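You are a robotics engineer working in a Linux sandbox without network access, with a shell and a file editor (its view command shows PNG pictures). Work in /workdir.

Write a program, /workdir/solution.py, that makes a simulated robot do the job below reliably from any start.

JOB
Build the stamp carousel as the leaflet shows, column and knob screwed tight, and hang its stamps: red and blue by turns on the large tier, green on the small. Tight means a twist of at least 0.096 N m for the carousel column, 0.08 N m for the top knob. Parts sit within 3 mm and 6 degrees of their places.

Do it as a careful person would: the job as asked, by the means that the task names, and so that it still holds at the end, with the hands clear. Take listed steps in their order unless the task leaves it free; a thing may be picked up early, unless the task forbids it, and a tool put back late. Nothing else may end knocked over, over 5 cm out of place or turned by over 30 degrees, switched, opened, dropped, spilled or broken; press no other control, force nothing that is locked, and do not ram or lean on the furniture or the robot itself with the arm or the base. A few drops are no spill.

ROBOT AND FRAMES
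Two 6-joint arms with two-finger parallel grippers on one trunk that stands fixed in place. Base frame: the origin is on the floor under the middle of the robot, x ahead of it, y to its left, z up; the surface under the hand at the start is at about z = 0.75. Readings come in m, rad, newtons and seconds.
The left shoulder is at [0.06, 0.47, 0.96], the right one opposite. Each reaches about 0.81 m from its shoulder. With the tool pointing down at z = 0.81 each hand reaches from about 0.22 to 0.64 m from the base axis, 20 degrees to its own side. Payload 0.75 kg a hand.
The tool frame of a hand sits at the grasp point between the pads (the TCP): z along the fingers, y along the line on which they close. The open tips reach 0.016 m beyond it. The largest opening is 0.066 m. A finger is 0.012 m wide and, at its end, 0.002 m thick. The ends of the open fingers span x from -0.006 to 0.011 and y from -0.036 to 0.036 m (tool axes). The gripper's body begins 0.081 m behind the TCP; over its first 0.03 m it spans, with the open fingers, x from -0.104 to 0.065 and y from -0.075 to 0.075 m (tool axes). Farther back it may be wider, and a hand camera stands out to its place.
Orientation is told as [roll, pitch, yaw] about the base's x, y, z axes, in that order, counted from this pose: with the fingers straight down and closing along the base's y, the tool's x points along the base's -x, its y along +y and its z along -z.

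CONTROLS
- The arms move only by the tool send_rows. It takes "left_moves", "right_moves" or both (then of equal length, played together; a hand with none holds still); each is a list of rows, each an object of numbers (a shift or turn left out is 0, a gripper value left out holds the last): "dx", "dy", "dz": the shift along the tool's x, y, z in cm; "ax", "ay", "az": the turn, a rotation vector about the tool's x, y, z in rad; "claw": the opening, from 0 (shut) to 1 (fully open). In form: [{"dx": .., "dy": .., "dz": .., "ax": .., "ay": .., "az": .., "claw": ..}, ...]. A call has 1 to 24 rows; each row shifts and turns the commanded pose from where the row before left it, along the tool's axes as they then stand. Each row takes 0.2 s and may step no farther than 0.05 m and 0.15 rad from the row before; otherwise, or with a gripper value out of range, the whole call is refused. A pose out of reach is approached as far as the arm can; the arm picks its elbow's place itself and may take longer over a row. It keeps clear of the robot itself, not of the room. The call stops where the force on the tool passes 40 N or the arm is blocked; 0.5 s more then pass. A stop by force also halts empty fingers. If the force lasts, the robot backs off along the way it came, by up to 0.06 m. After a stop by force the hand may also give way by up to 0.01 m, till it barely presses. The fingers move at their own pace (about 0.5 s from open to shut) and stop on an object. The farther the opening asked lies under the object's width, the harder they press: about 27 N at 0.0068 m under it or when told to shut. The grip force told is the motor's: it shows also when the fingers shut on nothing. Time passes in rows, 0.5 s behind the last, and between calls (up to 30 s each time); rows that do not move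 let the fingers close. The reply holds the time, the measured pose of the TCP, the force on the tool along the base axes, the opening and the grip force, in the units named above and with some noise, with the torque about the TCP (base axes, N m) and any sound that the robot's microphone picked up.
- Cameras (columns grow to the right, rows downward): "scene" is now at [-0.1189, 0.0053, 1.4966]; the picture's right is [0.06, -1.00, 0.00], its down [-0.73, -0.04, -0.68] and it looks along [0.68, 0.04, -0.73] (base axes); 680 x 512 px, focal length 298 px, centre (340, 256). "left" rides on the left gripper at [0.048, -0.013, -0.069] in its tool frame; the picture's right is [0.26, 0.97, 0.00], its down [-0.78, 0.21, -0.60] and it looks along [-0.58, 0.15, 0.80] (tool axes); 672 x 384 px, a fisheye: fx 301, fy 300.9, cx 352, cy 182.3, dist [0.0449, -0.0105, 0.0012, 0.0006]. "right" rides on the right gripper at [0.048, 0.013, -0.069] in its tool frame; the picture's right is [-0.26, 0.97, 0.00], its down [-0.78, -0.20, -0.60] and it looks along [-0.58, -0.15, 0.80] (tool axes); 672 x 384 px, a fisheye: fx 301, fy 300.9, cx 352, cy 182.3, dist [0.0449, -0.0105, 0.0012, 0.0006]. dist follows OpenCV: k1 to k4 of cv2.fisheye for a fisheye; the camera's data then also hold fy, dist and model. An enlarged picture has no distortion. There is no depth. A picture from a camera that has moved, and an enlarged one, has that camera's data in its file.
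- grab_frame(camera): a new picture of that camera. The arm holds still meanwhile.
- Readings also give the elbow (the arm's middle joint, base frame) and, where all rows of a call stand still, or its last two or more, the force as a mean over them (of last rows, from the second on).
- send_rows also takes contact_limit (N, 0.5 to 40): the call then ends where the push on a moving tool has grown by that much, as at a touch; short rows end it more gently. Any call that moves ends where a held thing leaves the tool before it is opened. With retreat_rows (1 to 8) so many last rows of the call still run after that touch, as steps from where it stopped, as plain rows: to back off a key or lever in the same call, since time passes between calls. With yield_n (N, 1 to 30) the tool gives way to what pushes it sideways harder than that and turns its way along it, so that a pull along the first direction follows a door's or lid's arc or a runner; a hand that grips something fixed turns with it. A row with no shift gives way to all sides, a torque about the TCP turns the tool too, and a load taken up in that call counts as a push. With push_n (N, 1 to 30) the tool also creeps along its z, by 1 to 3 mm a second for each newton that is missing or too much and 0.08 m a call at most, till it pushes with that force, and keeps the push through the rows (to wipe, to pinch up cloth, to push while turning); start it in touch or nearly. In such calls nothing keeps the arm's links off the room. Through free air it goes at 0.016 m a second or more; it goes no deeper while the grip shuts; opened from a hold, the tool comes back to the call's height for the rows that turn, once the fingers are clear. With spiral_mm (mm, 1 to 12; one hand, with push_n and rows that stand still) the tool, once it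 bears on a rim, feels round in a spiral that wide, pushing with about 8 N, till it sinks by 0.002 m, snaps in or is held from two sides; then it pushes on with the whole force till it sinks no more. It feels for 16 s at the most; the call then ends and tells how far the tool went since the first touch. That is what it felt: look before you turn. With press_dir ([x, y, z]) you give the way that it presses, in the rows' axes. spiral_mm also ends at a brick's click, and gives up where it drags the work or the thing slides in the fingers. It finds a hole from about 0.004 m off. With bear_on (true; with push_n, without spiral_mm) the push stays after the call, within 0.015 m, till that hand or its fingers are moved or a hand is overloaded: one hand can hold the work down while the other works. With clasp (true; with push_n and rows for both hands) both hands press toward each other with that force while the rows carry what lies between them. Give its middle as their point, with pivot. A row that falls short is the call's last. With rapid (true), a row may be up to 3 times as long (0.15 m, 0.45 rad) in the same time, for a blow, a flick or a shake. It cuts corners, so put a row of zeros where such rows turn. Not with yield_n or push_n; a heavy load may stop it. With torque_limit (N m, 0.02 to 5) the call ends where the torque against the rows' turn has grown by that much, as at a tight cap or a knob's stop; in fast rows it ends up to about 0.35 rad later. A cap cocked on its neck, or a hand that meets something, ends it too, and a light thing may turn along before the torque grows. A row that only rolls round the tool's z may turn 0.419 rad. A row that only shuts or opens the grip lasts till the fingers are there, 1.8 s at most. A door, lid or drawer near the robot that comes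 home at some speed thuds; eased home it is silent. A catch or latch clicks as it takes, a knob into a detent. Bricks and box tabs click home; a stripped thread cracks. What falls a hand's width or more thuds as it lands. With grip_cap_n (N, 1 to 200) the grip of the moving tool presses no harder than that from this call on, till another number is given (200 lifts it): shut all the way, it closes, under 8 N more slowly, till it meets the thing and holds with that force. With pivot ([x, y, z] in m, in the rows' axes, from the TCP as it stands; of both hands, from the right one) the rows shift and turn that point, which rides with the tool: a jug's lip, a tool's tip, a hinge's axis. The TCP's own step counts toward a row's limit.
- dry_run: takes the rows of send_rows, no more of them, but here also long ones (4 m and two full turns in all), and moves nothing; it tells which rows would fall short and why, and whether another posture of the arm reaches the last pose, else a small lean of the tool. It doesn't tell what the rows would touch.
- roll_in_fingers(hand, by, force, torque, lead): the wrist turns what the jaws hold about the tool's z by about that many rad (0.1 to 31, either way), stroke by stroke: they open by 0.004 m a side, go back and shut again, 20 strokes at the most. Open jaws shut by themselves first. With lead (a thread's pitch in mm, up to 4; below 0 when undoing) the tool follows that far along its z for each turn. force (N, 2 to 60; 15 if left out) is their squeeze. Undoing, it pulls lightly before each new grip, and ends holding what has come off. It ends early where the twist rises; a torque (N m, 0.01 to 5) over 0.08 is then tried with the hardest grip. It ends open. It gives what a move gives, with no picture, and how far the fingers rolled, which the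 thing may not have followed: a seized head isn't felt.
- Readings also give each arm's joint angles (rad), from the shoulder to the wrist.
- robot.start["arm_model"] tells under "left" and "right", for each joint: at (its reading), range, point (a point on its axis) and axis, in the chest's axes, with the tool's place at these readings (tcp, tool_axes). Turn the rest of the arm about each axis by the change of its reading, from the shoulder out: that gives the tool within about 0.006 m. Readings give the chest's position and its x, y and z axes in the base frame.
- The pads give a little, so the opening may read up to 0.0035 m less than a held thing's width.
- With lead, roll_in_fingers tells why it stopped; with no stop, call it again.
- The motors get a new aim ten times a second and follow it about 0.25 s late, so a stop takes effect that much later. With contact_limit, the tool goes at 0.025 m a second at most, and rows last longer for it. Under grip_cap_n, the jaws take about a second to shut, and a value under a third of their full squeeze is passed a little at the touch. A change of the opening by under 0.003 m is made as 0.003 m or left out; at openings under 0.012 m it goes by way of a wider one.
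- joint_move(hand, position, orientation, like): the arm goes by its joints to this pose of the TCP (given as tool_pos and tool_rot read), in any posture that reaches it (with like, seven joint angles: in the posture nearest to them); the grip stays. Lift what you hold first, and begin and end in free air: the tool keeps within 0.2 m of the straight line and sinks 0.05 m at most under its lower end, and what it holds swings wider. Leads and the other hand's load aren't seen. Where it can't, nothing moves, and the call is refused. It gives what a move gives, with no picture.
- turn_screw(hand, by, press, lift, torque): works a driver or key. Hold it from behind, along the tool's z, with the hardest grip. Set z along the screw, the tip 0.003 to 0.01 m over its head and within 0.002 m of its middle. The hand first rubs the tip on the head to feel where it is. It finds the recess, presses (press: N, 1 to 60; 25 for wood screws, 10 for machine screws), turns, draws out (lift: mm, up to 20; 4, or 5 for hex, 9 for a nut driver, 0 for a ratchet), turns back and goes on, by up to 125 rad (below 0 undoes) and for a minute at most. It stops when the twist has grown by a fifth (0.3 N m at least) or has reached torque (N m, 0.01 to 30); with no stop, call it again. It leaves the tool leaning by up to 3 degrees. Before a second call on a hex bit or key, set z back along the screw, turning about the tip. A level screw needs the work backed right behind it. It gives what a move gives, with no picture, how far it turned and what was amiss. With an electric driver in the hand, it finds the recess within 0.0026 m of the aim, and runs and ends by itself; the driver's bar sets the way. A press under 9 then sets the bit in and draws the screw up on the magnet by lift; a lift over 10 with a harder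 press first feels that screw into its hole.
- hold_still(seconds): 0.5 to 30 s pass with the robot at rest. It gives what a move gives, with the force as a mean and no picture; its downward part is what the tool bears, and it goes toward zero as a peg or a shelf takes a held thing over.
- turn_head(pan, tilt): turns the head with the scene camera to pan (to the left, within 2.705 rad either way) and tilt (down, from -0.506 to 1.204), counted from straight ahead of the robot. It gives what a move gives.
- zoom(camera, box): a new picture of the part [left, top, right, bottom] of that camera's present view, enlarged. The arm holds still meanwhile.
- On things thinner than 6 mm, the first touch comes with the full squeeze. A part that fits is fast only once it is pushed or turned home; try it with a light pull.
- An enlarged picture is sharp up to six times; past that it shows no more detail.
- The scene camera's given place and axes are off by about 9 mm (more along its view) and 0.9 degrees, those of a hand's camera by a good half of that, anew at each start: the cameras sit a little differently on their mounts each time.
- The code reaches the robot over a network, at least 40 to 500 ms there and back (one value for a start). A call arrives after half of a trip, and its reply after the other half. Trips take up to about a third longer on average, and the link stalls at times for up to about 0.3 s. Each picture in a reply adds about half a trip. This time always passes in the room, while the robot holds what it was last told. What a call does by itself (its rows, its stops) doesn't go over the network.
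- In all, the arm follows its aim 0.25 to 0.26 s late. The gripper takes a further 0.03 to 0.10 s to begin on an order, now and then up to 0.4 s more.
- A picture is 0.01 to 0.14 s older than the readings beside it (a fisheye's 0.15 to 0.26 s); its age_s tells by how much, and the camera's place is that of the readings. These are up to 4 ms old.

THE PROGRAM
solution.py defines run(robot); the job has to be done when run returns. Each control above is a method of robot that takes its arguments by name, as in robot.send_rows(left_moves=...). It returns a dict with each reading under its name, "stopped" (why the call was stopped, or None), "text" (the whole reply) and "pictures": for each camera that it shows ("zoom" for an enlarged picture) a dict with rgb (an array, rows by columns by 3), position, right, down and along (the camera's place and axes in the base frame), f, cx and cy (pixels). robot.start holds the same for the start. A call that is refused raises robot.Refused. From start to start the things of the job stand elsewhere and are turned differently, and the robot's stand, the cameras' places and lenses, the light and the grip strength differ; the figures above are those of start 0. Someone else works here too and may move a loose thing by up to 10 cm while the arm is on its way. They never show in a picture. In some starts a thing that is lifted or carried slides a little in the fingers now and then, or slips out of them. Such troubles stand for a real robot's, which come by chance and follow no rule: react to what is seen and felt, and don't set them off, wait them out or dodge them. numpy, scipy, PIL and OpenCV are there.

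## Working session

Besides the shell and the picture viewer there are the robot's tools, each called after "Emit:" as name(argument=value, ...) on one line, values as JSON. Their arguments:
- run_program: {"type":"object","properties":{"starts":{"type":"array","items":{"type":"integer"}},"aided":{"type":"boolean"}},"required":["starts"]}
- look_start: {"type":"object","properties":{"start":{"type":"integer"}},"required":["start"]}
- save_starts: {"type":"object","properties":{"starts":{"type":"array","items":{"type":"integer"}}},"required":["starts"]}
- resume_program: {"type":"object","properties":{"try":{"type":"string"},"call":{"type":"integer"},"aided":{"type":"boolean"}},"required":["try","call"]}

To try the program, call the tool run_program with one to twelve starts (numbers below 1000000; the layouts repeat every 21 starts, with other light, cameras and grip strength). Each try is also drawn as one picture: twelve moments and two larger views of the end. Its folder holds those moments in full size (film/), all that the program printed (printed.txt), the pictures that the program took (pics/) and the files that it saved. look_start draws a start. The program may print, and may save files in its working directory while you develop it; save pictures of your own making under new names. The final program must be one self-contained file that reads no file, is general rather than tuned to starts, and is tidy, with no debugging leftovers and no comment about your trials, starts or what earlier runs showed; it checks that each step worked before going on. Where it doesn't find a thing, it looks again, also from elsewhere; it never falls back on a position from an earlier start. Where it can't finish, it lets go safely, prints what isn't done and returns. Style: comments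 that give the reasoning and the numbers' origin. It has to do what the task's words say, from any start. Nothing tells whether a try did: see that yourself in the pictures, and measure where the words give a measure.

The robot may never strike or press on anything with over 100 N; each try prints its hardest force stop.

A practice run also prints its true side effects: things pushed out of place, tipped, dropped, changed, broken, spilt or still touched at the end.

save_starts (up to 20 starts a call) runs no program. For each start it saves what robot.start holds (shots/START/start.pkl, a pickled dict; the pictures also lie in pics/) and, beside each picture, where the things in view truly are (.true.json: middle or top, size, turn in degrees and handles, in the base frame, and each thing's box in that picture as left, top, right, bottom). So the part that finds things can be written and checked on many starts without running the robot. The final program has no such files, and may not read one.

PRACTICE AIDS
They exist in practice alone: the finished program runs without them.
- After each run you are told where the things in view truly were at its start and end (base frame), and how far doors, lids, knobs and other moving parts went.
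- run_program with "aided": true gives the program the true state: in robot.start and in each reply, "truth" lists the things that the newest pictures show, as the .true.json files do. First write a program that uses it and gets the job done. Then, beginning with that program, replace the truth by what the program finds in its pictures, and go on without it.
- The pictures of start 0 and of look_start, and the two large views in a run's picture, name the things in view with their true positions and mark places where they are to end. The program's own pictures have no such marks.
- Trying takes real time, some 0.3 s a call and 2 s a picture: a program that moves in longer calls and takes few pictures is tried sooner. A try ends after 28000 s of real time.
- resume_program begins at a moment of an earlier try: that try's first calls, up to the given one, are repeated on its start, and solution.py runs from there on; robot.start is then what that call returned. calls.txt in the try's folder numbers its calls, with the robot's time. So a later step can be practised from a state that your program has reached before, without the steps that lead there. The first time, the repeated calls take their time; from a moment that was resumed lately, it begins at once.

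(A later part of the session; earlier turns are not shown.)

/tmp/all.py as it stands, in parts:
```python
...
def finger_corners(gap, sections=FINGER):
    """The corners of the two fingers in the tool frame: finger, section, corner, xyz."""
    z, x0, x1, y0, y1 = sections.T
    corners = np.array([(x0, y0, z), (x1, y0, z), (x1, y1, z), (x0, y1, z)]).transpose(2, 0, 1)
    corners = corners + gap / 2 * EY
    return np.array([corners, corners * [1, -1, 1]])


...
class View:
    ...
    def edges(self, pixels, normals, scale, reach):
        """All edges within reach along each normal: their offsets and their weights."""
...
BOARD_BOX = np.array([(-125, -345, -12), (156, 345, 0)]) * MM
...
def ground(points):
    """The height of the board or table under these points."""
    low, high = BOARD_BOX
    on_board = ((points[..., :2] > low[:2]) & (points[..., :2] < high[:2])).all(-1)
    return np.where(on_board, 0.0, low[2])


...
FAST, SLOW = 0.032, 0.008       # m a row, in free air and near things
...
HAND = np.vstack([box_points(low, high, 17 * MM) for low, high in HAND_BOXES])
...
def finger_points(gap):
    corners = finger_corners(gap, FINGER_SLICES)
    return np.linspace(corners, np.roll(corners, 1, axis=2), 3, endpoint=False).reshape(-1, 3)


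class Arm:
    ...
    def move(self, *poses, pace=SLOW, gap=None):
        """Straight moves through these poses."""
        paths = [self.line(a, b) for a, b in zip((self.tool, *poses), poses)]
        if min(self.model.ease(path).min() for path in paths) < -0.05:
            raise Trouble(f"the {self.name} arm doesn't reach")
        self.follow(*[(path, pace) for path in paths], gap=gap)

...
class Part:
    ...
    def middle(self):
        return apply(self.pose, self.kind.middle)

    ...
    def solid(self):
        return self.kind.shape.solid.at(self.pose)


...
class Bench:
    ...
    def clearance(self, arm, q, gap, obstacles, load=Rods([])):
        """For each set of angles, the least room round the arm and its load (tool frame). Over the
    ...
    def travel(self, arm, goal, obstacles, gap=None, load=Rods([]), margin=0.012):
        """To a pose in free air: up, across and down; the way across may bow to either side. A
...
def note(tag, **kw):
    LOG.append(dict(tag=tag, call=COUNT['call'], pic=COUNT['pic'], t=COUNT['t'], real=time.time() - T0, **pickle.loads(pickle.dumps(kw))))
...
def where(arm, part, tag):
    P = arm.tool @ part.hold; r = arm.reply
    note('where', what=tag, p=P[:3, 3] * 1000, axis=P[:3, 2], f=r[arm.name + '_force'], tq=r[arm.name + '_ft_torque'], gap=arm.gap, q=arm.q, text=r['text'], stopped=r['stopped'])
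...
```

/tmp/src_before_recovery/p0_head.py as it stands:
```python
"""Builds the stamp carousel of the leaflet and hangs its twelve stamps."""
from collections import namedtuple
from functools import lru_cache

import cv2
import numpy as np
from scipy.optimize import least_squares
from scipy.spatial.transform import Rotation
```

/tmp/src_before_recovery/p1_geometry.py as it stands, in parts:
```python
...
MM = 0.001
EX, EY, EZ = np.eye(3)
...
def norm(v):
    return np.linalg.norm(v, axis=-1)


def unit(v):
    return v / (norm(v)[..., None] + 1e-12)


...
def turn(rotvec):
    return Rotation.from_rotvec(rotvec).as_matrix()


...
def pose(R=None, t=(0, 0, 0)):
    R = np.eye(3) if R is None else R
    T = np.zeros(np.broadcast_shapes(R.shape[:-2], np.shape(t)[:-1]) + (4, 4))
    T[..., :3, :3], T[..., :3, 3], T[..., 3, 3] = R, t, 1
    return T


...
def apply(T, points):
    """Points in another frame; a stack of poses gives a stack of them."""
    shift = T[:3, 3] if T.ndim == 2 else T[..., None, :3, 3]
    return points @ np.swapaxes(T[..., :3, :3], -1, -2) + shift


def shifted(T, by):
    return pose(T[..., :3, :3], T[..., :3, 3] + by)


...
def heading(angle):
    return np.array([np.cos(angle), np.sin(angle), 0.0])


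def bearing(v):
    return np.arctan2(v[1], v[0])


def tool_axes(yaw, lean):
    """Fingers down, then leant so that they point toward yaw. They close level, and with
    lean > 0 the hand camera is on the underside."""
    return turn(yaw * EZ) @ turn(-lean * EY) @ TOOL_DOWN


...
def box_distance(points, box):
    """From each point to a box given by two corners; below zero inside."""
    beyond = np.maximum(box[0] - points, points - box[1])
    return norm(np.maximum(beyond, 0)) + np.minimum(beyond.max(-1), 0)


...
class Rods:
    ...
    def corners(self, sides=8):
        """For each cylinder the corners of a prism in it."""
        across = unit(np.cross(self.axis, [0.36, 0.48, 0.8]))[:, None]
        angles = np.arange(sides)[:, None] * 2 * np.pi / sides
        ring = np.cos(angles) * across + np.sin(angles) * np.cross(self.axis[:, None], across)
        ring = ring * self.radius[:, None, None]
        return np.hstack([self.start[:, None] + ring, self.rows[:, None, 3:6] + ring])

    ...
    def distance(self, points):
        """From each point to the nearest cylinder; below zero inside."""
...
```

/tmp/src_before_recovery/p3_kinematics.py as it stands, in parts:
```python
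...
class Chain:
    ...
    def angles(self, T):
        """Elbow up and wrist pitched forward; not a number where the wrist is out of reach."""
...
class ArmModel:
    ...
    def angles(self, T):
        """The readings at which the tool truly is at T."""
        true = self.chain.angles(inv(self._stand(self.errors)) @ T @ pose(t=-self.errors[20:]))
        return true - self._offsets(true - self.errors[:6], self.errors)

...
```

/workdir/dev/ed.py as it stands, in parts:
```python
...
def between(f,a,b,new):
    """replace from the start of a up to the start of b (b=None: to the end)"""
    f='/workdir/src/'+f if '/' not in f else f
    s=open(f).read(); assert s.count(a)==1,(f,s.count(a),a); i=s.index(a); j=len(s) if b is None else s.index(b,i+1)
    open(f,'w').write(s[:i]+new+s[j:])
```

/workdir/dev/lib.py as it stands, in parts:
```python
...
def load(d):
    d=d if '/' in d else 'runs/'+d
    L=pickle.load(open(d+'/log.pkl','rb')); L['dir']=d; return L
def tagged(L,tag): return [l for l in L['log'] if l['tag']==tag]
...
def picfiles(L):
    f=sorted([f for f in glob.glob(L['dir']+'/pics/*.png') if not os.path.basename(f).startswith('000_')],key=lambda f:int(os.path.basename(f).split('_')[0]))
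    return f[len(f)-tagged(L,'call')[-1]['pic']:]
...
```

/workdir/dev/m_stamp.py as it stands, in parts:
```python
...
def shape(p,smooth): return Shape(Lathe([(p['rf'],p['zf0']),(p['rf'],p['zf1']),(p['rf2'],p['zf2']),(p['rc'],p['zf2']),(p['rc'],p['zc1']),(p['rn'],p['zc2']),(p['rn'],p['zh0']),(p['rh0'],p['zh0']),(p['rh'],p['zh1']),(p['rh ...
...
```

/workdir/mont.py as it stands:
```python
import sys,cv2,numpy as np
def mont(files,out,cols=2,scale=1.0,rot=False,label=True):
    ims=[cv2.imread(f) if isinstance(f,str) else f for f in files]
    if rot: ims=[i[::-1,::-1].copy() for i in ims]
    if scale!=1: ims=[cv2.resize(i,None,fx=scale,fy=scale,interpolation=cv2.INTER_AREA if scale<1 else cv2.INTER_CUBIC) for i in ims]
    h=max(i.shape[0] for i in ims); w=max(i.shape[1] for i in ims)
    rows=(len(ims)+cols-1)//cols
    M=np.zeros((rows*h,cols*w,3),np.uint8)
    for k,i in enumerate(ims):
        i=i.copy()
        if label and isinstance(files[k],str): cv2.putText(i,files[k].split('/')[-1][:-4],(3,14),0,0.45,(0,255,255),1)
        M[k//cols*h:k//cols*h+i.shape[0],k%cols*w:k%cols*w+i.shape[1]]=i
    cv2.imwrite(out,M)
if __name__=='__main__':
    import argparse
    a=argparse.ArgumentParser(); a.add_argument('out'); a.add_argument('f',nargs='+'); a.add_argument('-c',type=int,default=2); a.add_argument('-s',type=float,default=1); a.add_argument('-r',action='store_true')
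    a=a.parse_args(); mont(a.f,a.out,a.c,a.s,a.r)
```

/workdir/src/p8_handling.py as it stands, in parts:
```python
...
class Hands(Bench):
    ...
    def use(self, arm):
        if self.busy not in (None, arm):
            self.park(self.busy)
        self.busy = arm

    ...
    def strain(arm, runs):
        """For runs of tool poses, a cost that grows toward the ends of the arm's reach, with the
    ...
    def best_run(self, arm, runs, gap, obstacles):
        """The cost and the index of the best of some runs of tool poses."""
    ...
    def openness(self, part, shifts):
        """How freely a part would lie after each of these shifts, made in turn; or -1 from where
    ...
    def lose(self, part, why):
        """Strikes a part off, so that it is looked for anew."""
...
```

```bash
cd /workdir && cat > /tmp/t.py <<'E'
exec(open('/workdir/dev/lib.py').read())
L=load('022_start12')
for l in tagged(L,'call'):
    if l['call'] in (128,129,141,190,191): print(l['call'],l['name'],l['reply'].get('stopped'),[x for x in l['reply']['text'].split('\n') if not x.startswith(('left','chest','head','right_j','right_e'))][:12])
P=picfiles(L); pc=lambda c:[l for l in tagged(L,'call') if l['call']==c][0]['pic']-1
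ims=[cv2.imread(P[pc(c)]) for c in (11,12,117,124)]
ims=[cv2.resize(i,(680,int(i.shape[0]*680/i.shape[1]))) for i in ims]
mont([cv2.copyMakeBorder(i,0,512-i.shape[0],0,0,0) for i in ims],'/tmp/a.png',2,1)
E
python3 /tmp/t.py | cut -c1-900; python3 dev/r.py 022_start12 34 103 | grep "tier" | cut -c1-150; python3 /tmp/t.py >/dev/null
```

```text
128 send_rows None ['t: 2062.8', 'right_tool_pos: [0.2065, -0.059, 0.809]', 'right_tool_rot: [0.054, 0.439, 0.147]', 'right_force: [0.5, 1.3, -1.0]', 'right_ft_torque: [-0.02, 0.01, 0.01]', 'right_finger_gap: 0.0', 'right_grip_force: 23.1', "right joints allow a turn about the tool's z of: [2.269, -3.665]"]
129 send_rows None ['t: 2064.5', 'right_tool_pos: [0.1947, -0.0626, 0.7849]', 'right_tool_rot: [0.056, 0.436, 0.143]', 'right_force: [1.5, 0.6, 1.6]', 'right_ft_torque: [-0.08, 0.03, 0.02]', 'right_finger_gap: 0.0', 'right_grip_force: 23.5', "right hand out of reach, approached as far as the arm can: row 5 (row 5: the arm would meet the robot's body; short by 0.007 m and 0.0 rad)", "right joints allow a turn about the tool's z of: [2.269, -3.665]"]
141 send_rows None ['t: 2096.6', 'right_tool_pos: [0.1945, -0.0621, 0.7831]', 'right_tool_rot: [0.056, 0.44, 0.148]', 'right_force: [1.2, 0.2, 1.4]', 'right_ft_torque: [-0.07, 0.09, 0.11]', 'right_finger_gap: 0.0', 'right_grip_force: 22.7', "right hand out of reach, approached as far as the arm can: row 5 (row 5: the arm would meet the robot's body; short by 0.006 m and 0.0 rad)", "right joints allow a turn about the tool's z of: [2.269, -3.665]"]
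190 send_rows None ['t: 2227.1', 'right_tool_pos: [0.2123, -0.1077, 0.8082]', 'right_tool_rot: [0.049, 0.433, 0.141]', 'right_force: [0.7, -1.1, -1.8]', 'right_ft_torque: [0.11, -0.04, -0.04]', 'right_finger_gap: 0.0', 'right_grip_force: 23.1', "right joints allow a turn about the tool's z of: [2.269, -3.665]"]
191 send_rows None ['t: 2228.4', 'right_tool_pos: [0.2128, -0.1077, 0.8086]', 'right_tool_rot: [0.051, 0.433, 0.142]', 'right_force: [0.7, 0.4, -0.2]', 'right_ft_torque: [-0.01, 0.05, 0.02]', 'right_finger_gap: 0.0', 'right_grip_force: 23.5', "right joints allow a turn about the tool's z of: [2.269, -3.665]"]
c36 t1829 resting large tier 0.69 0.75 grip [-0.7  2.9 81.9] d [ 1.   1.6 -0.1] rot [ 0.  0. -0.]
c43 t1842 resting large tier 0.71 0.77 grip [-0.6  3.6 81.5] d [ 1.1  2.4 -0.5] rot [-0.  -0.   1.2]
c52 t1864 resting small tier 0.71 0.57 grip [ -2.1   3.1 149.6] d [-0.4  1.8 -0.4] rot [ 0.  -0.   1.7]
c59 t1877 resting small tier 0.75 0.73 grip [ -2.5   3.2 149.8] d [-0.8  2.  -0.2] rot [-0.  0. -1.]
c69 t1898 resting small tier 0.79 0.55 grip [ -2.2   3.2 150.2] d [-0.5  1.9  0.2] rot [-0.   0.  -0.4]
c82 t1920 resting small tier 0.78 0.72 grip [ -2.1   2.9 150. ] d [-0.4  1.6 -0. ] rot [-0.   0.  -0.2]
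c93 t1952 resting small tier 0.70 0.47 grip [ -1.3   2.7 150.2] d [0.4 1.4 0.2] rot [-0.   0.  -0.5]
c103 t1970 resting small tier 0.68 0.71 grip [ -2.    2.6 150.6] d [-0.3  1.3  0.6] rot [ 0.  -0.   1.2]
```

View /tmp/a.png

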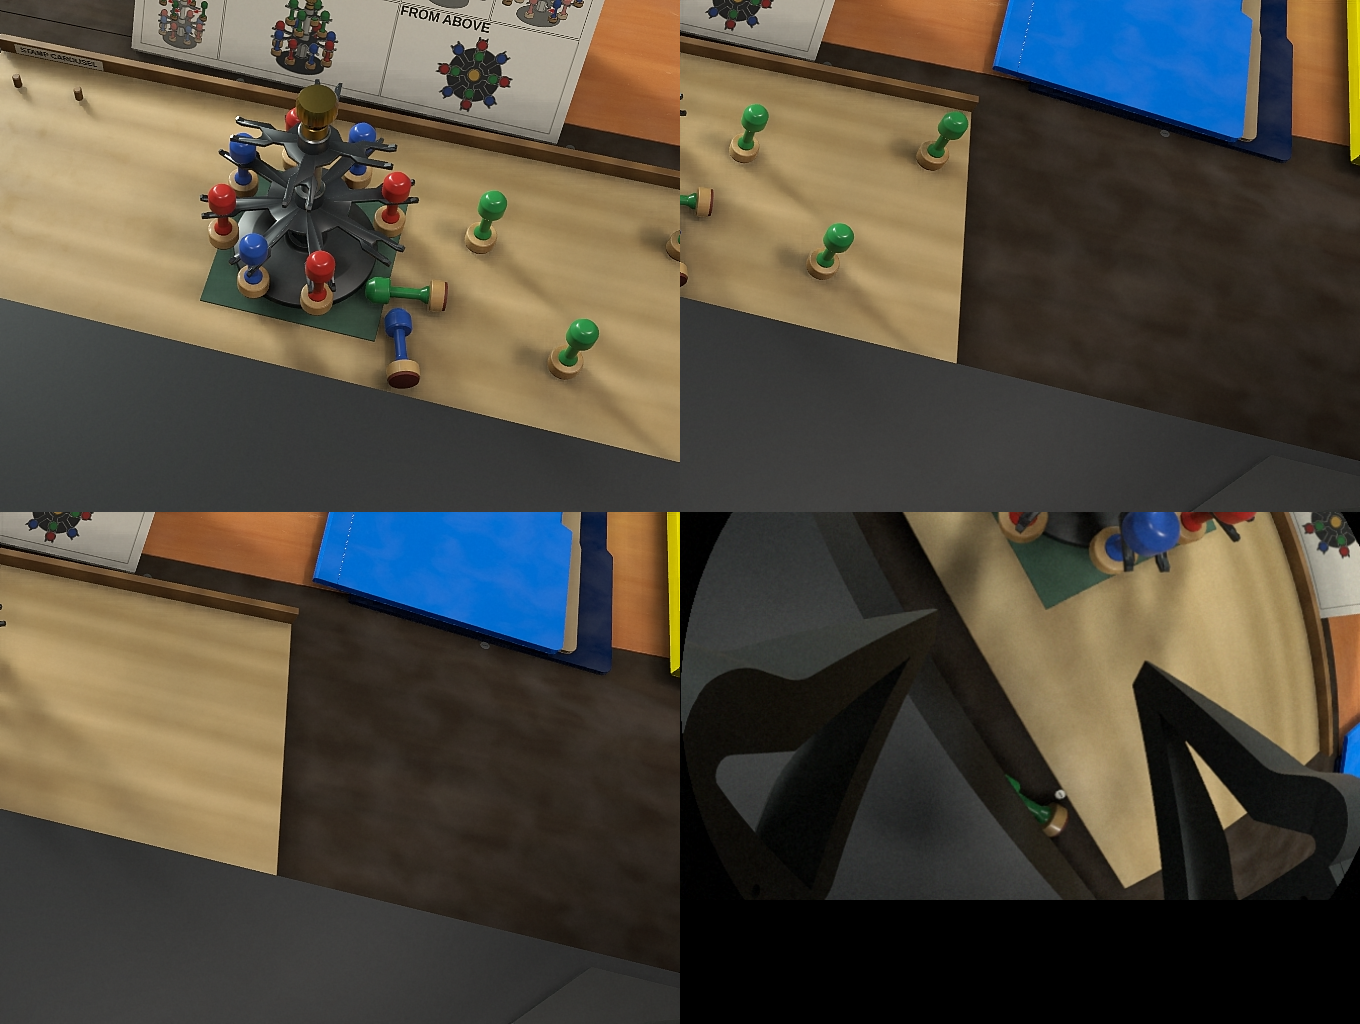

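```bash
cd /workdir && cat > /tmp/e.py <<'E'
exec(open('/workdir/dev/ed.py').read())
between('p8_handling.py','    def openness(self','    # ---- looking from close by','''    def openness(self, part, shifts):
        """How freely a part would lie after each of these shifts, made in turn; or -1 from where it
        meets something. A pushed part rolls on, so it has to keep 5 cm from the board's open edges."""
        obstacles = self.obstacles(part)
        points = apply(part.pose, part.kind.shape.corners[::5]) + shifts[:, None]
        room = self.room(points, obstacles).min(1)
        if ground(part.middle) < 0:
            room = np.minimum(room, box_distance(points, BOARD_BOX).min(1))
        x, y, _ = (part.middle + shifts).T
        inside = np.minimum(x - BOARD_BOX[0, 0], BOARD_BOX[1, 1] - np.abs(y))
        fits = (room > min(room[0], 0) - MM) & ((inside > min(inside[0], 0.05) - MM) | (inside[0] < 0))
        beyond = norm((points - self.stand[:3, 3])[..., :2]).min(1)
        return np.where(np.minimum.accumulate(fits),
                        np.minimum(room, 0.025) + np.minimum(beyond, 0.13), -1)

    @staticmethod
    def behind(part, side):
        """Tool poses with the shut fingertips 3 mm from a part on this side of it, from 4 mm over
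        the ground to the height of a lying stamp's axis."""
        axes = np.array([tool_axes(bearing(side) + yaw, lean) for yaw in np.arange(12) * np.pi / 6
                         for lean in (0, 0.45, 0.8, -0.45)])
        tips = apply(pose(axes), finger_corners(0)[:, 0].reshape(-1, 3))
        floor = ground(part.middle)
        tools = np.vstack([pose(axes, np.r_[part.middle[:2], height]
                                - np.c_[tips.mean(1)[:, :2], tips[..., 2].min(1)])
                           for height in (floor + 4 * MM, min(part.middle[2], floor + 12 * MM))])
        own = np.vstack([HAND, finger_points(0)])
        for _ in range(50):
            close = part.solid.distance(apply(tools, own)).min(1) < 3 * MM
            tools = shifted(tools, np.outer(close, 2 * MM * side))
        return tools

    def shoves(self, part):
        """The pushes that would leave a part freer, the best first: the number of the side pushed
        from, the direction to that side, and the shift. A push that isn't square may slide off, and
        one from a side just tried counts little."""
        found, lengths = [], np.arange(25) * 5 * MM
        for k in range(16):
            side = heading(bearing(part.pose[:3, 2]) + k * np.pi / 8)
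            for slant in (0, 0.5, -0.5):
                shifts = np.outer(lengths, -turn(slant * EZ) @ side)
                gains = self.openness(part, shifts)
                gains = (gains - gains[0] - 0.1 * lengths) / (1 + 2 * abs(slant))
                found += [(gains[n] / 4 ** self.tried.count((part.kind, k)), k, side, shifts[n])
                          for n in (5, 10, 16, 24) if gains[n] > MM]
        return [shove[1:] for shove in sorted(found, key=lambda shove: -shove[0])]

    def nudge(self, part):
        """Pushes a part toward the open, if it can be done; it then has to be looked for anew."""
        obstacles, starts = self.obstacles(part), {}
        for k, side, shift in self.shoves(part):
            for arm in self.arms:
                if (arm, k) not in starts:
                    tools = self.behind(part, side)
                    tools = tools[self.strain(arm, tools[:, None]) < np.inf]
                    rooms = self.clearance(arm, arm.model.angles(tools), 0, obstacles)
                    starts[arm, k] = tools[rooms > 2 * MM]
                shares = [0, *np.linspace(0, 1, 6), 0.9]
                runs = shifted(starts[arm, k][:, None], np.outer(shares, shift + 3 * MM * unit(shift)))
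                runs[:, [0, -1]] = runs[:, [0, -1]] @ pose(t=-0.035 * EZ)
                cost, best = self.best_run(arm, runs, 0, obstacles)
                if cost < np.inf:
                    note("say", text=f"nudging {part.kind.name} {(shift * 1e3).round()} {arm.name} side {k} tool z {runs[best, 0, :3, 2].round(1)}")  # dev
                    self.use(arm)
                    self.tried.append((part.kind, k))
                    self.travel(arm, runs[best, 0], self.obstacles(), gap=0)
                    arm.move(runs[best, 1])
                    arm.move(runs[best, -2], runs[best, -1], pace=SLOW / 4)
                    part.pushed = shift  # dev
                    self.lose(part, "had to be pushed out")

''')
E
python3 /tmp/e.py; cat dev/plan_roll.py | head -50; cat src/p0_head.py src/p1_geometry.py src/p3_kinematics.py
```

```text
"""stand-in: a part has rolled up against something. plan_roll.py seed0 seed1 [go]"""
import sys; _a=sys.argv; sys.argv=['','0','0']; exec(open('/workdir/dev/plan_drop.py').read()); sys.argv=_a
def rolled(seed):
    rng=np.random.default_rng(seed); n=rng.choice([0,2,3,5,7,9,12,14,16,19])
    levels={'column':[0],'bush':[1,5],'sleeve':[3],'knob':[6],'stamp':[7,10,14,18]}
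    level=rng.choice(levels[rng.choice(['column','bush','sleeve','knob','stamp','stamp','stamp','stamp'])])
    F,b=staged(n,level,rng); kind=STACK[level].kind if level<7 else ([RED]*4+[BLUE]*4+[GREEN]*4)[level-7]
    own=[p for p in b.loose if p.kind is kind]; p=own[0]
    if kind.hue or kind.shape is BUSH:
        for q in own[1:]: q.kind=KINDS['knob'] if kind.shape is BUSH else [k for k in (RED,BLUE,GREEN) if k is not kind][0]
    obs=b.obstacles(p); C=kind.shape.corners[::3]
    def gap(T):
        P=apply(T,C); return min(b.room(P,obs).min(),b.height(P[P[:,2]>ground(apply(T,kind.middle))+.002]).min() if ground(apply(T,kind.middle))<0 else 1)
    for _ in range(3000):
        ri=1 if kind.hue or kind.shape in(COLUMN,SLEEVE) else rng.integers(len(kind.rests))
        c=(p.middle*rng.uniform(.4,1)+rng.normal(0,.035,3))*[1,1,0]; c[2]=ground(c); a=rng.uniform(0,6.3)
        T=pose(turn(a*EZ),c)@kind.rests[ri]
        if gap(T)<.001 or np.ptp(ground(apply(T,C))): continue
        d=heading(a+np.pi/2)*rng.choice([1,-1]); hit=False
        for k in range(150):
            T2=shifted(T,d*MM); m=apply(T2,kind.middle)
            if ground(m)!=c[2] or m[0]<-.18 or m[0]>.18: break
            if gap(T2)<.0003: hit=True; break
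            T=T2
        if not hit: continue
        if rng.random()<.6:     # swing round till it lies along what it met
            for k in range(120):
                for da in (.02,-.02):
                    T2=moved(T,np.r_[d*.3*MM,0,0,da],apply(T,kind.middle))
                    if gap(T2)>.0002 and ground(apply(T2,kind.middle))==c[2]: T=T2; break
                else: break
                if k>60: break
        if gap(T)<.002 and not np.ptp(ground(apply(T,C))): break
    p.pose=T; P=apply(T,C)
    by={'rail':box_distance(P,RAIL).min(),'base':BASE.solid.distance(P).min(),'edge':box_distance(P,BOARD_BOX).min() if c[2]<0 else 1,'part':Rods.join([q.solid for q in b.loose+b.fitted if q is not p]+[PEGS]).distance(P).min()}
    return F,b,p,f'{seed} lay{n} lv{level} {kind.name} r{ri} {(p.middle*1e3).round()} {min(by,key=by.get)}'
if _a[0].endswith('plan_roll.py'):
  for seed in (map(int,sys.argv[1].split(',')) if ',' in sys.argv[1] else range(*map(int,sys.argv[1:3]))):
    F,b,p,text=rolled(seed); LOG.clear(); t0=time.time()
    if len(sys.argv)>3:
        for _ in range(4):
            try: b.step(); res='ok'; break
            except Trouble as e:
                res=f'TROUBLE {e} '+str([x.split(', in ')[1] for x in traceback.format_exc().split('\n') if ', in ' in x][2:])
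                if 'pushed' not in str(e): break
                p.pose=shifted(p.pose,p.pushed); b.loose.append(p); b.clear_hands()
        res=' '.join(f"[{l['text'].split(' ',2)[2].replace('stamp ','')}]" for l in LOG if l['tag']=='say' and l['text'].startswith('nudg'))+' '+res
    else:
        pl=b.plan(p,lambda a,g:0); res=f'{pl.cost:.1f}'+(f' lean {pl.grip.lean:.1f} h {pl.grip.height*1e3:.0f}' if pl.grip else f' NONE way {len(b.in_the_way(p))}')
    print(text,res,f'cpu {time.time()-t0:.0f}',flush=True)
"""Builds the stamp carousel of the leaflet and hangs its twelve stamps."""
from collections import namedtuple
from contextlib import suppress
from functools import lru_cache

import cv2
import numpy as np
from scipy.optimize import least_squares
from scipy.spatial.transform import Rotation
# --------------------------------------------------------------------------------------
# Geometry. A pose is a 4 x 4 matrix. The world frame is the board's: origin on its top in
# the middle of the mat, x away from the robot, z up. Lengths are in metres.
# --------------------------------------------------------------------------------------
MM = 0.001
EX, EY, EZ = np.eye(3)
TOOL_DOWN = np.diag([-1.0, 1.0, -1.0])      # the tool's axes at roll = pitch = yaw = 0


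def norm(v):
    return np.linalg.norm(v, axis=-1)


def unit(v):
    return v / (norm(v)[..., None] + 1e-12)


def wrap(angle, period=2 * np.pi):
    return (angle + period / 2) % period - period / 2


def turn(rotvec):
    return Rotation.from_rotvec(rotvec).as_matrix()


def rotvec(R):
    return Rotation.from_matrix(R).as_rotvec()


def pose(R=None, t=(0, 0, 0)):
    R = np.eye(3) if R is None else R
    T = np.zeros(np.broadcast_shapes(R.shape[:-2], np.shape(t)[:-1]) + (4, 4))
    T[..., :3, :3], T[..., :3, 3], T[..., 3, 3] = R, t, 1
    return T


def inv(T):
    return np.linalg.inv(T)


def apply(T, points):
    """Points in another frame; a stack of poses gives a stack of them."""
    shift = T[:3, 3] if T.ndim == 2 else T[..., None, :3, 3]
    return points @ np.swapaxes(T[..., :3, :3], -1, -2) + shift


def shifted(T, by):
    return pose(T[..., :3, :3], T[..., :3, 3] + by)


def moved(T, twist, pivot=None):
    """T turned by twist[3:] about a point (its own origin by default), shifted by twist[:3]."""
    pivot = T[:3, 3] if pivot is None else pivot
    R = turn(twist[3:])
    return pose(R @ T[:3, :3], R @ (T[:3, 3] - pivot) + pivot + twist[:3])


def twist_between(A, B):
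    return np.r_[B[:3, 3] - A[:3, 3], rotvec(B[:3, :3] @ A[:3, :3].T)]


def blend(A, B, share):
    return moved(A, share * twist_between(A, B))


def heading(angle):
    return np.array([np.cos(angle), np.sin(angle), 0.0])


def bearing(v):
    return np.arctan2(v[1], v[0])


def tool_axes(yaw, lean):
    """Fingers down, then leant so that they point toward yaw. They close level, and with
    lean > 0 the hand camera is on the underside."""
    return turn(yaw * EZ) @ turn(-lean * EY) @ TOOL_DOWN


def swing(a, b):
    """The shortest rotation vector that takes the unit vector a to b."""
    axis = np.cross(a, b)
    return unit(axis) * np.arctan2(norm(axis), a @ b)


def spread(shifts=(), turns=()):
    """The freedoms of a fit: one column for each, as long as its standard deviation."""
    columns = [np.r_[s, 0, 0, 0] for s in shifts] + [np.r_[0, 0, 0, t] for t in turns]
    return np.array(columns, float).T


def line(a, b, step):
    """Points on a straight edge and their directions, as rows of six numbers."""
    a, b = np.array(a, float), np.array(b, float)
    n = max(1, int(round(norm(b - a) / step)))
    share = (np.arange(n) + 0.5)[:, None] / n
    return np.hstack([a + share * (b - a), np.tile(unit(b - a), (n, 1))])


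def circle(radius, z, step):
    n = max(8, int(2 * np.pi * radius / step))
    a = (np.arange(n) + 0.5) * 2 * np.pi / n
    c, s = np.cos(a), np.sin(a)
    return np.stack([radius * c, radius * s, 0 * a + z, -s, c, 0 * a], axis=1)


def carry(T, edges):
    """Rows of points and directions in another frame."""
    return np.hstack([apply(T, edges[:, :3]), edges[:, 3:6] @ T[:3, :3].T])


def box_distance(points, box):
    """From each point to a box given by two corners; below zero inside."""
    beyond = np.maximum(box[0] - points, points - box[1])
    return norm(np.maximum(beyond, 0)) + np.minimum(beyond.max(-1), 0)


def box_points(low, high, step):
    """Points on the faces of a box."""
    ticks = [np.linspace(a, b, int(np.ceil((b - a) / step)) + 1) for a, b in zip(low, high)]
    points = np.stack(np.meshgrid(*ticks), axis=-1).reshape(-1, 3)
    return points[((points == low) | (points == high)).any(1)]


class Rods:
    """A solid as a union of cylinders, for what it hides and for keeping clear of it."""

    def __init__(self, rows):
        rows = np.array(rows, float).reshape(-1, 7)         # one end, the other end, radius
        self.rows = rows
        self.start, self.radius = rows[:, :3], rows[:, 6]
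        self.length = norm(rows[:, 3:6] - self.start)
        self.axis = unit(rows[:, 3:6] - self.start)

    @staticmethod
    def join(solids):
        return Rods(np.vstack([np.zeros((0, 7))] + [s.rows for s in solids]))

    def at(self, T):
        return Rods(np.c_[apply(T, self.start), apply(T, self.rows[:, 3:6]), self.radius])

    def near(self, points, within):
        """Those cylinders that may come that close to the box round these points."""
        points = points.reshape(-1, 3)
        middles = self.start + self.axis * self.length[:, None] / 2
        gaps = box_distance(middles, (np.nanmin(points, 0), np.nanmax(points, 0)))
        return Rods(self.rows[gaps < self.length / 2 + self.radius + within])

    def corners(self, sides=8):
        """For each cylinder the corners of a prism in it."""
        across = unit(np.cross(self.axis, [0.36, 0.48, 0.8]))[:, None]
        angles = np.arange(sides)[:, None] * 2 * np.pi / sides
        ring = np.cos(angles) * across + np.sin(angles) * np.cross(self.axis[:, None], across)
        ring = ring * self.radius[:, None, None]
        return np.hstack([self.start[:, None] + ring, self.rows[:, None, 3:6] + ring])

    def spines(self, count):
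        """For each cylinder so many points along its axis."""
        return np.linspace(self.start, self.rows[:, 3:6], count, axis=1)

    def _split(self, points):
        offset = points[..., None, :] - self.start
        along = (offset * self.axis).sum(-1)
        return along, offset - along[..., None] * self.axis

    def distance(self, points):
        """From each point to the nearest cylinder; below zero inside."""
        if not len(self.rows):
            return np.ones(points.shape[:-1])
        along = points @ self.axis.T - (self.start * self.axis).sum(1)
        square = ((points ** 2).sum(-1)[..., None] - 2 * points @ self.start.T
                  + (self.start ** 2).sum(1))
        side = np.sqrt(np.maximum(square - along ** 2, 0)) - self.radius
        end = np.abs(along - self.length / 2) - self.length / 2
        outside = np.hypot(np.maximum(side, 0), np.maximum(end, 0))
        return (outside + np.minimum(np.maximum(side, end), 0)).min(-1)

    def hides(self, points, eye, margin):
        """Whether the line from each point to the eye meets a cylinder grown by margin."""
        z, across = self._split(points)
        eye_z, eye_across = self._split(eye)
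        dz, step = eye_z - z + 1e-12, eye_across - across
        a, b = (-margin - z) / dz, (self.length + margin - z) / dz
        first, last = np.maximum(np.minimum(a, b), 0), np.minimum(np.maximum(a, b), 1)
        nearest = np.clip(-(across * step).sum(-1) / ((step ** 2).sum(-1) + 1e-12), first, last)
        miss = norm(across + nearest[..., None] * step)
        return ((first < last) & (miss < self.radius + margin)).any(-1)


# --------------------------------------------------------------------------------------
# An arm's kinematics. Its six angles are counted here as: waist about the vertical, upper
# arm from the vertical, elbow bend, forearm roll, wrist pitch, hand roll.
# --------------------------------------------------------------------------------------
def about(axis, angle):
    """Rotations about y (1) or z (2) for an array of angles."""
    R = np.zeros(np.shape(angle) + (3, 3))
    i, j = (axis + 1) % 3, (axis + 2) % 3
    R[..., axis, axis] = 1
    R[..., i, i] = R[..., j, j] = np.cos(angle)
    R[..., j, i], R[..., i, j] = np.sin(angle), -np.sin(angle)
    return R


class Chain:
    """Lengths and limits come from the robot's own model; poses are in the base frame."""

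    def __init__(self, model, chest):
        joints = [i for i, axis in enumerate(model["axis"]) if any(axis)]
        points = np.array(model["point"])[joints] + chest
        tool = pose(np.array(model["tool_axes"]).T, np.array(model["tcp"]) + chest)
        self.shoulder = points[1]
        self.lengths = norm(np.diff([points[1], points[2], points[4], tool[:3, 3]], axis=0))
        now = self.angles(tool)
        sense = np.sign((self.links(now)[2] * np.array(model["axis"])[joints]).sum(1))
        travel = np.array(model["range"])[joints] - np.array(model["at"])[joints, None]
        self.limits = np.sort(now[:, None] + sense[:, None] * travel).T

    def links(self, q):
        """The tool's axes, the places of elbow, wrist and TCP, and the joints' axes."""
        q = np.moveaxis(q, -1, 0)
        waist = about(2, q[0])
        upper = waist @ about(1, q[1])
        fore = upper @ about(1, q[2]) @ about(2, q[3])
        hand = fore @ about(1, q[4]) @ about(2, q[5])
        ways = np.stack([upper[..., 2], fore[..., 2], hand[..., 2]], axis=-2)
        axes = np.stack([waist[..., 2], waist[..., 1], waist[..., 1],
                         fore[..., 2], fore[..., 1], hand[..., 2]], axis=-2)
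        return hand, self.shoulder + np.cumsum(ways * self.lengths[:, None], axis=-2), axes

    def tool(self, q):
        hand, points, _ = self.links(q)
        return pose(hand, points[..., 2, :])

    def angles(self, T):
        """Elbow up and wrist pitched forward; not a number where the wrist is out of reach."""
        upper, fore, hand = self.lengths
        x, y, z = np.moveaxis(T[..., :3, 3] - hand * T[..., :3, 2] - self.shoulder, -1, 0)
        cos = (x * x + y * y + z * z - upper ** 2 - fore ** 2) / (2 * upper * fore)
        bend = np.arccos(np.where(np.abs(cos) < 1, cos, np.nan))
        waist = np.arctan2(y, x)
        tip = (np.arctan2(np.hypot(x, y), z)
               - np.arctan2(fore * np.sin(bend), upper + fore * np.cos(bend)))
        W = np.swapaxes(about(2, waist) @ about(1, tip + bend), -1, -2) @ T[..., :3, :3]
        return np.stack([waist, tip, bend, np.arctan2(W[..., 1, 2], W[..., 0, 2]),
                         np.arccos(np.clip(W[..., 2, 2], -1, 1)),
                         np.arctan2(W[..., 2, 1], -W[..., 2, 0])], axis=-1)


class ArmModel:
    """Where hand and camera truly are in the world for given readings.

    The readings are off mainly because each joint's zero is. That, the place of the shoulder,
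    the camera's seat on the hand, the give of shoulder and elbow under the arm's weight and the
    fingers' offset from the hand's axis are fitted to pictures of the board and the fingers."""

    # What each is expected to be off by, from the robot's data: 2 to 6 degrees at the hand,
    # 9 mm and 0.9 degrees for the scene camera that placed the board, half that for this one.
    EXPECTED = np.r_[[0.035] * 6, [0.012] * 3, [0.016] * 3, [0.006] * 3, [0.008] * 3, [0.015] * 2,
                     [0.001] * 3]
    TIPS = np.array([2.5, 0, 16]) * MM

    def __init__(self, chain, base, mount):
        self.chain, self.base, self.told_mount = chain, base, mount
        self.errors = np.zeros(len(self.EXPECTED))
        self.sightings, self.tips_seen = [], []

    def _offsets(self, q, errors):
        forearm = self.chain.lengths[1] * np.sin(q[..., 1] + q[..., 2])
        whole = forearm + self.chain.lengths[0] * np.sin(q[..., 1])
        give = np.zeros_like(q)
        give[..., 1], give[..., 2] = whole * errors[18], forearm * errors[19]
        return errors[:6] + give

    def _stand(self, errors):
        return self.base @ moved(np.eye(4), errors[6:12], self.chain.shoulder)

    def mount(self, errors=None):
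        return moved(self.told_mount, (self.errors if errors is None else errors)[12:18])

    def tool(self, q, errors=None):
        errors = self.errors if errors is None else errors
        hand = self.chain.tool(q + self._offsets(q, errors))
        return self._stand(errors) @ hand @ pose(t=errors[20:])

    def camera(self, q, errors=None):
        return self.tool(q, errors) @ self.mount(errors)

    def joints(self, q):
        """The places of elbow, wrist and TCP."""
        points = self.chain.links(q + self._offsets(q, self.errors))[1]
        return apply(self._stand(self.errors), points)

    def angles(self, T):
        """The readings at which the tool truly is at T."""
        true = self.chain.angles(inv(self._stand(self.errors)) @ T @ pose(t=-self.errors[20:]))
        return true - self._offsets(true - self.errors[:6], self.errors)

    def ease(self, q):
        """How far these readings are from a joint's end, a straight elbow or a straight wrist
        (rad); below zero, the arm can't be steered there."""
        low, high = self.chain.limits
        low = np.maximum(low + 0.08, [-np.pi, -np.pi, 0.2, -2.0, 0.3, -np.pi])
        high = np.minimum(high - 0.06, [np.pi, np.pi, np.pi, 2.0, np.pi, np.pi])
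        return np.nan_to_num(np.minimum(q - low, high - q).min(-1), nan=-1)

    def _misses(self, scaled):
        errors = scaled * self.EXPECTED
        misses = [weight @ twist_between(self.camera(q, errors), seen)
                  for q, seen, weight in self.sightings]
        tips = apply(inv(self.mount(errors)), self.TIPS) - np.median(self.tips_seen, axis=0)
        return np.concatenate(misses + [tips / (0.1 * MM), scaled])

    def fit(self):
        """Refits the errors, and tells by how many deviations each sighting is missed."""
        scaled = self.errors / self.EXPECTED
        for scale in (20, 3):
            scaled = least_squares(self._misses, scaled, loss="soft_l1", f_scale=scale).x
        self.errors = scaled * self.EXPECTED
        return norm(self._misses(scaled)[:6 * len(self.sightings)].reshape(-1, 6)) / np.sqrt(6)
```

```bash
cd /workdir && ls && wc -l src/* && cat build.py
```

```text
build.py
dev
mont.py
pics
runs
shots
show_truth.py
solution.py
src
start0
     9 src/p0_head.py
   187 src/p1_geometry.py
   192 src/p2_shapes.py
   132 src/p3_kinematics.py
   249 src/p4_vision.py
   115 src/p5_parts.py
   185 src/p6_arm.py
   314 src/p7_bench.py
   419 src/p8_handling.py
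   330 src/p9_job.py
   259 src/p9b_stamps.py
   248 src/p9c_job.py
    66 src/z_dev.py
  2705 total
"""build.py [experiment.py] [run:label] | final"""
import sys,glob,re,pickle,base64,zlib
src=''.join(open(f).read() for f in sorted(glob.glob('/workdir/src/p*.py')))
if sys.argv[1:]==['final']: src=''.join(l for l in src.splitlines(True) if not l.rstrip().endswith('# dev'))
else:
    src+=open('/workdir/src/z_dev.py').read()
    for f in sys.argv[1:]:
        if ':' in f:
            d,label=f.split(':'); L=pickle.load(open(f'/workdir/runs/{d}/log.pkl','rb'))
            s=[l for l in L['log'] if l['tag']=='state' and l['label']==label][-1]; print('resume',d,'call',s['call'])
            src+='\nSTATE = %r\n'%base64.b64encode(zlib.compress(pickle.dumps(dict(start=L['start'],state=s['state'])))).decode()
        else: src+='\n'+open(f).read()
    src+='\nrun = logged(run)\n'
open('/workdir/solution.py','w').write(src); compile(src,'solution.py','exec')
```

```bash
cd /workdir && python3 build.py && (timeout 550 python3 dev/plan_roll.py 0 12 go 2>&1 | tail -60)
```

```text
0 lay16 lv14 blue stamp r1 [-102. -231.   12.] part  ok cpu 4
1 lay7 lv18 green stamp r1 [-54. -69.  12.] base  ok cpu 24
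2 lay16 lv3 sleeve r1 [133. 354.  -4.] edge [[80. -0.  0.] left side 0 tool z [-0.  -0.4 -0.9]] ok cpu 8
3 lay16 lv0 column r1 [ 67. 148.  10.] part  TROUBLE the column can't be got at ['build', 'catch_thread', 'prepare', 'lose'] cpu 59
4 lay14 lv18 green stamp r1 [ 127. -218.   12.] rail  ok cpu 11
Traceback (most recent call last):
  File "/workdir/dev/plan_roll.py", line 42, in <module>
    try: b.step(); res='ok'; break
         ~~~~~~^^
  File "/tmp/all.py", line 2603, in step
    return self.hang(kind)
           ~~~~~~~~~^^^^^^
  File "/tmp/all.py", line 2369, in hang
    way = self.insert(arm, stamp, tier, angle, run[0])
  File "/tmp/all.py", line 2351, in insert
    self.carry(arm, stamp, start)
    ~~~~~~~~~~^^^^^^^^^^^^^^^^^^^
  File "/tmp/all.py", line 1777, in carry
    self.travel(arm, tool, self.obstacles(part), load=part.kind.shape.solid.at(part.hold))
    ~~~~~~~~~~~^^^^^^^^^^^^^^^^^^^^^^^^^^^^^^^^^^^^^^^^^^^^^^^^^^^^^^^^^^^^^^^^^^^^^^^^^^^
  File "/tmp/all.py", line 1262, in travel
    arm.follow(*[(leg, FAST) for leg in legs if np.ptp(leg, axis=0).max() > 1e-6],
    ~~~~~~~~~~^^^^^^^^^^^^^^^^^^^^^^^^^^^^^^^^^^^^^^^^^^^^^^^^^^^^^^^^^^^^^^^^^^^^
  File "/tmp/all.py", line 1013, in follow
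    rows = self.rows(aims + [aims[-1]] + [self.borne(path[-1])] * (not keep_pushing))
                             ~~~~^^^^
IndexError: list index out of range
```

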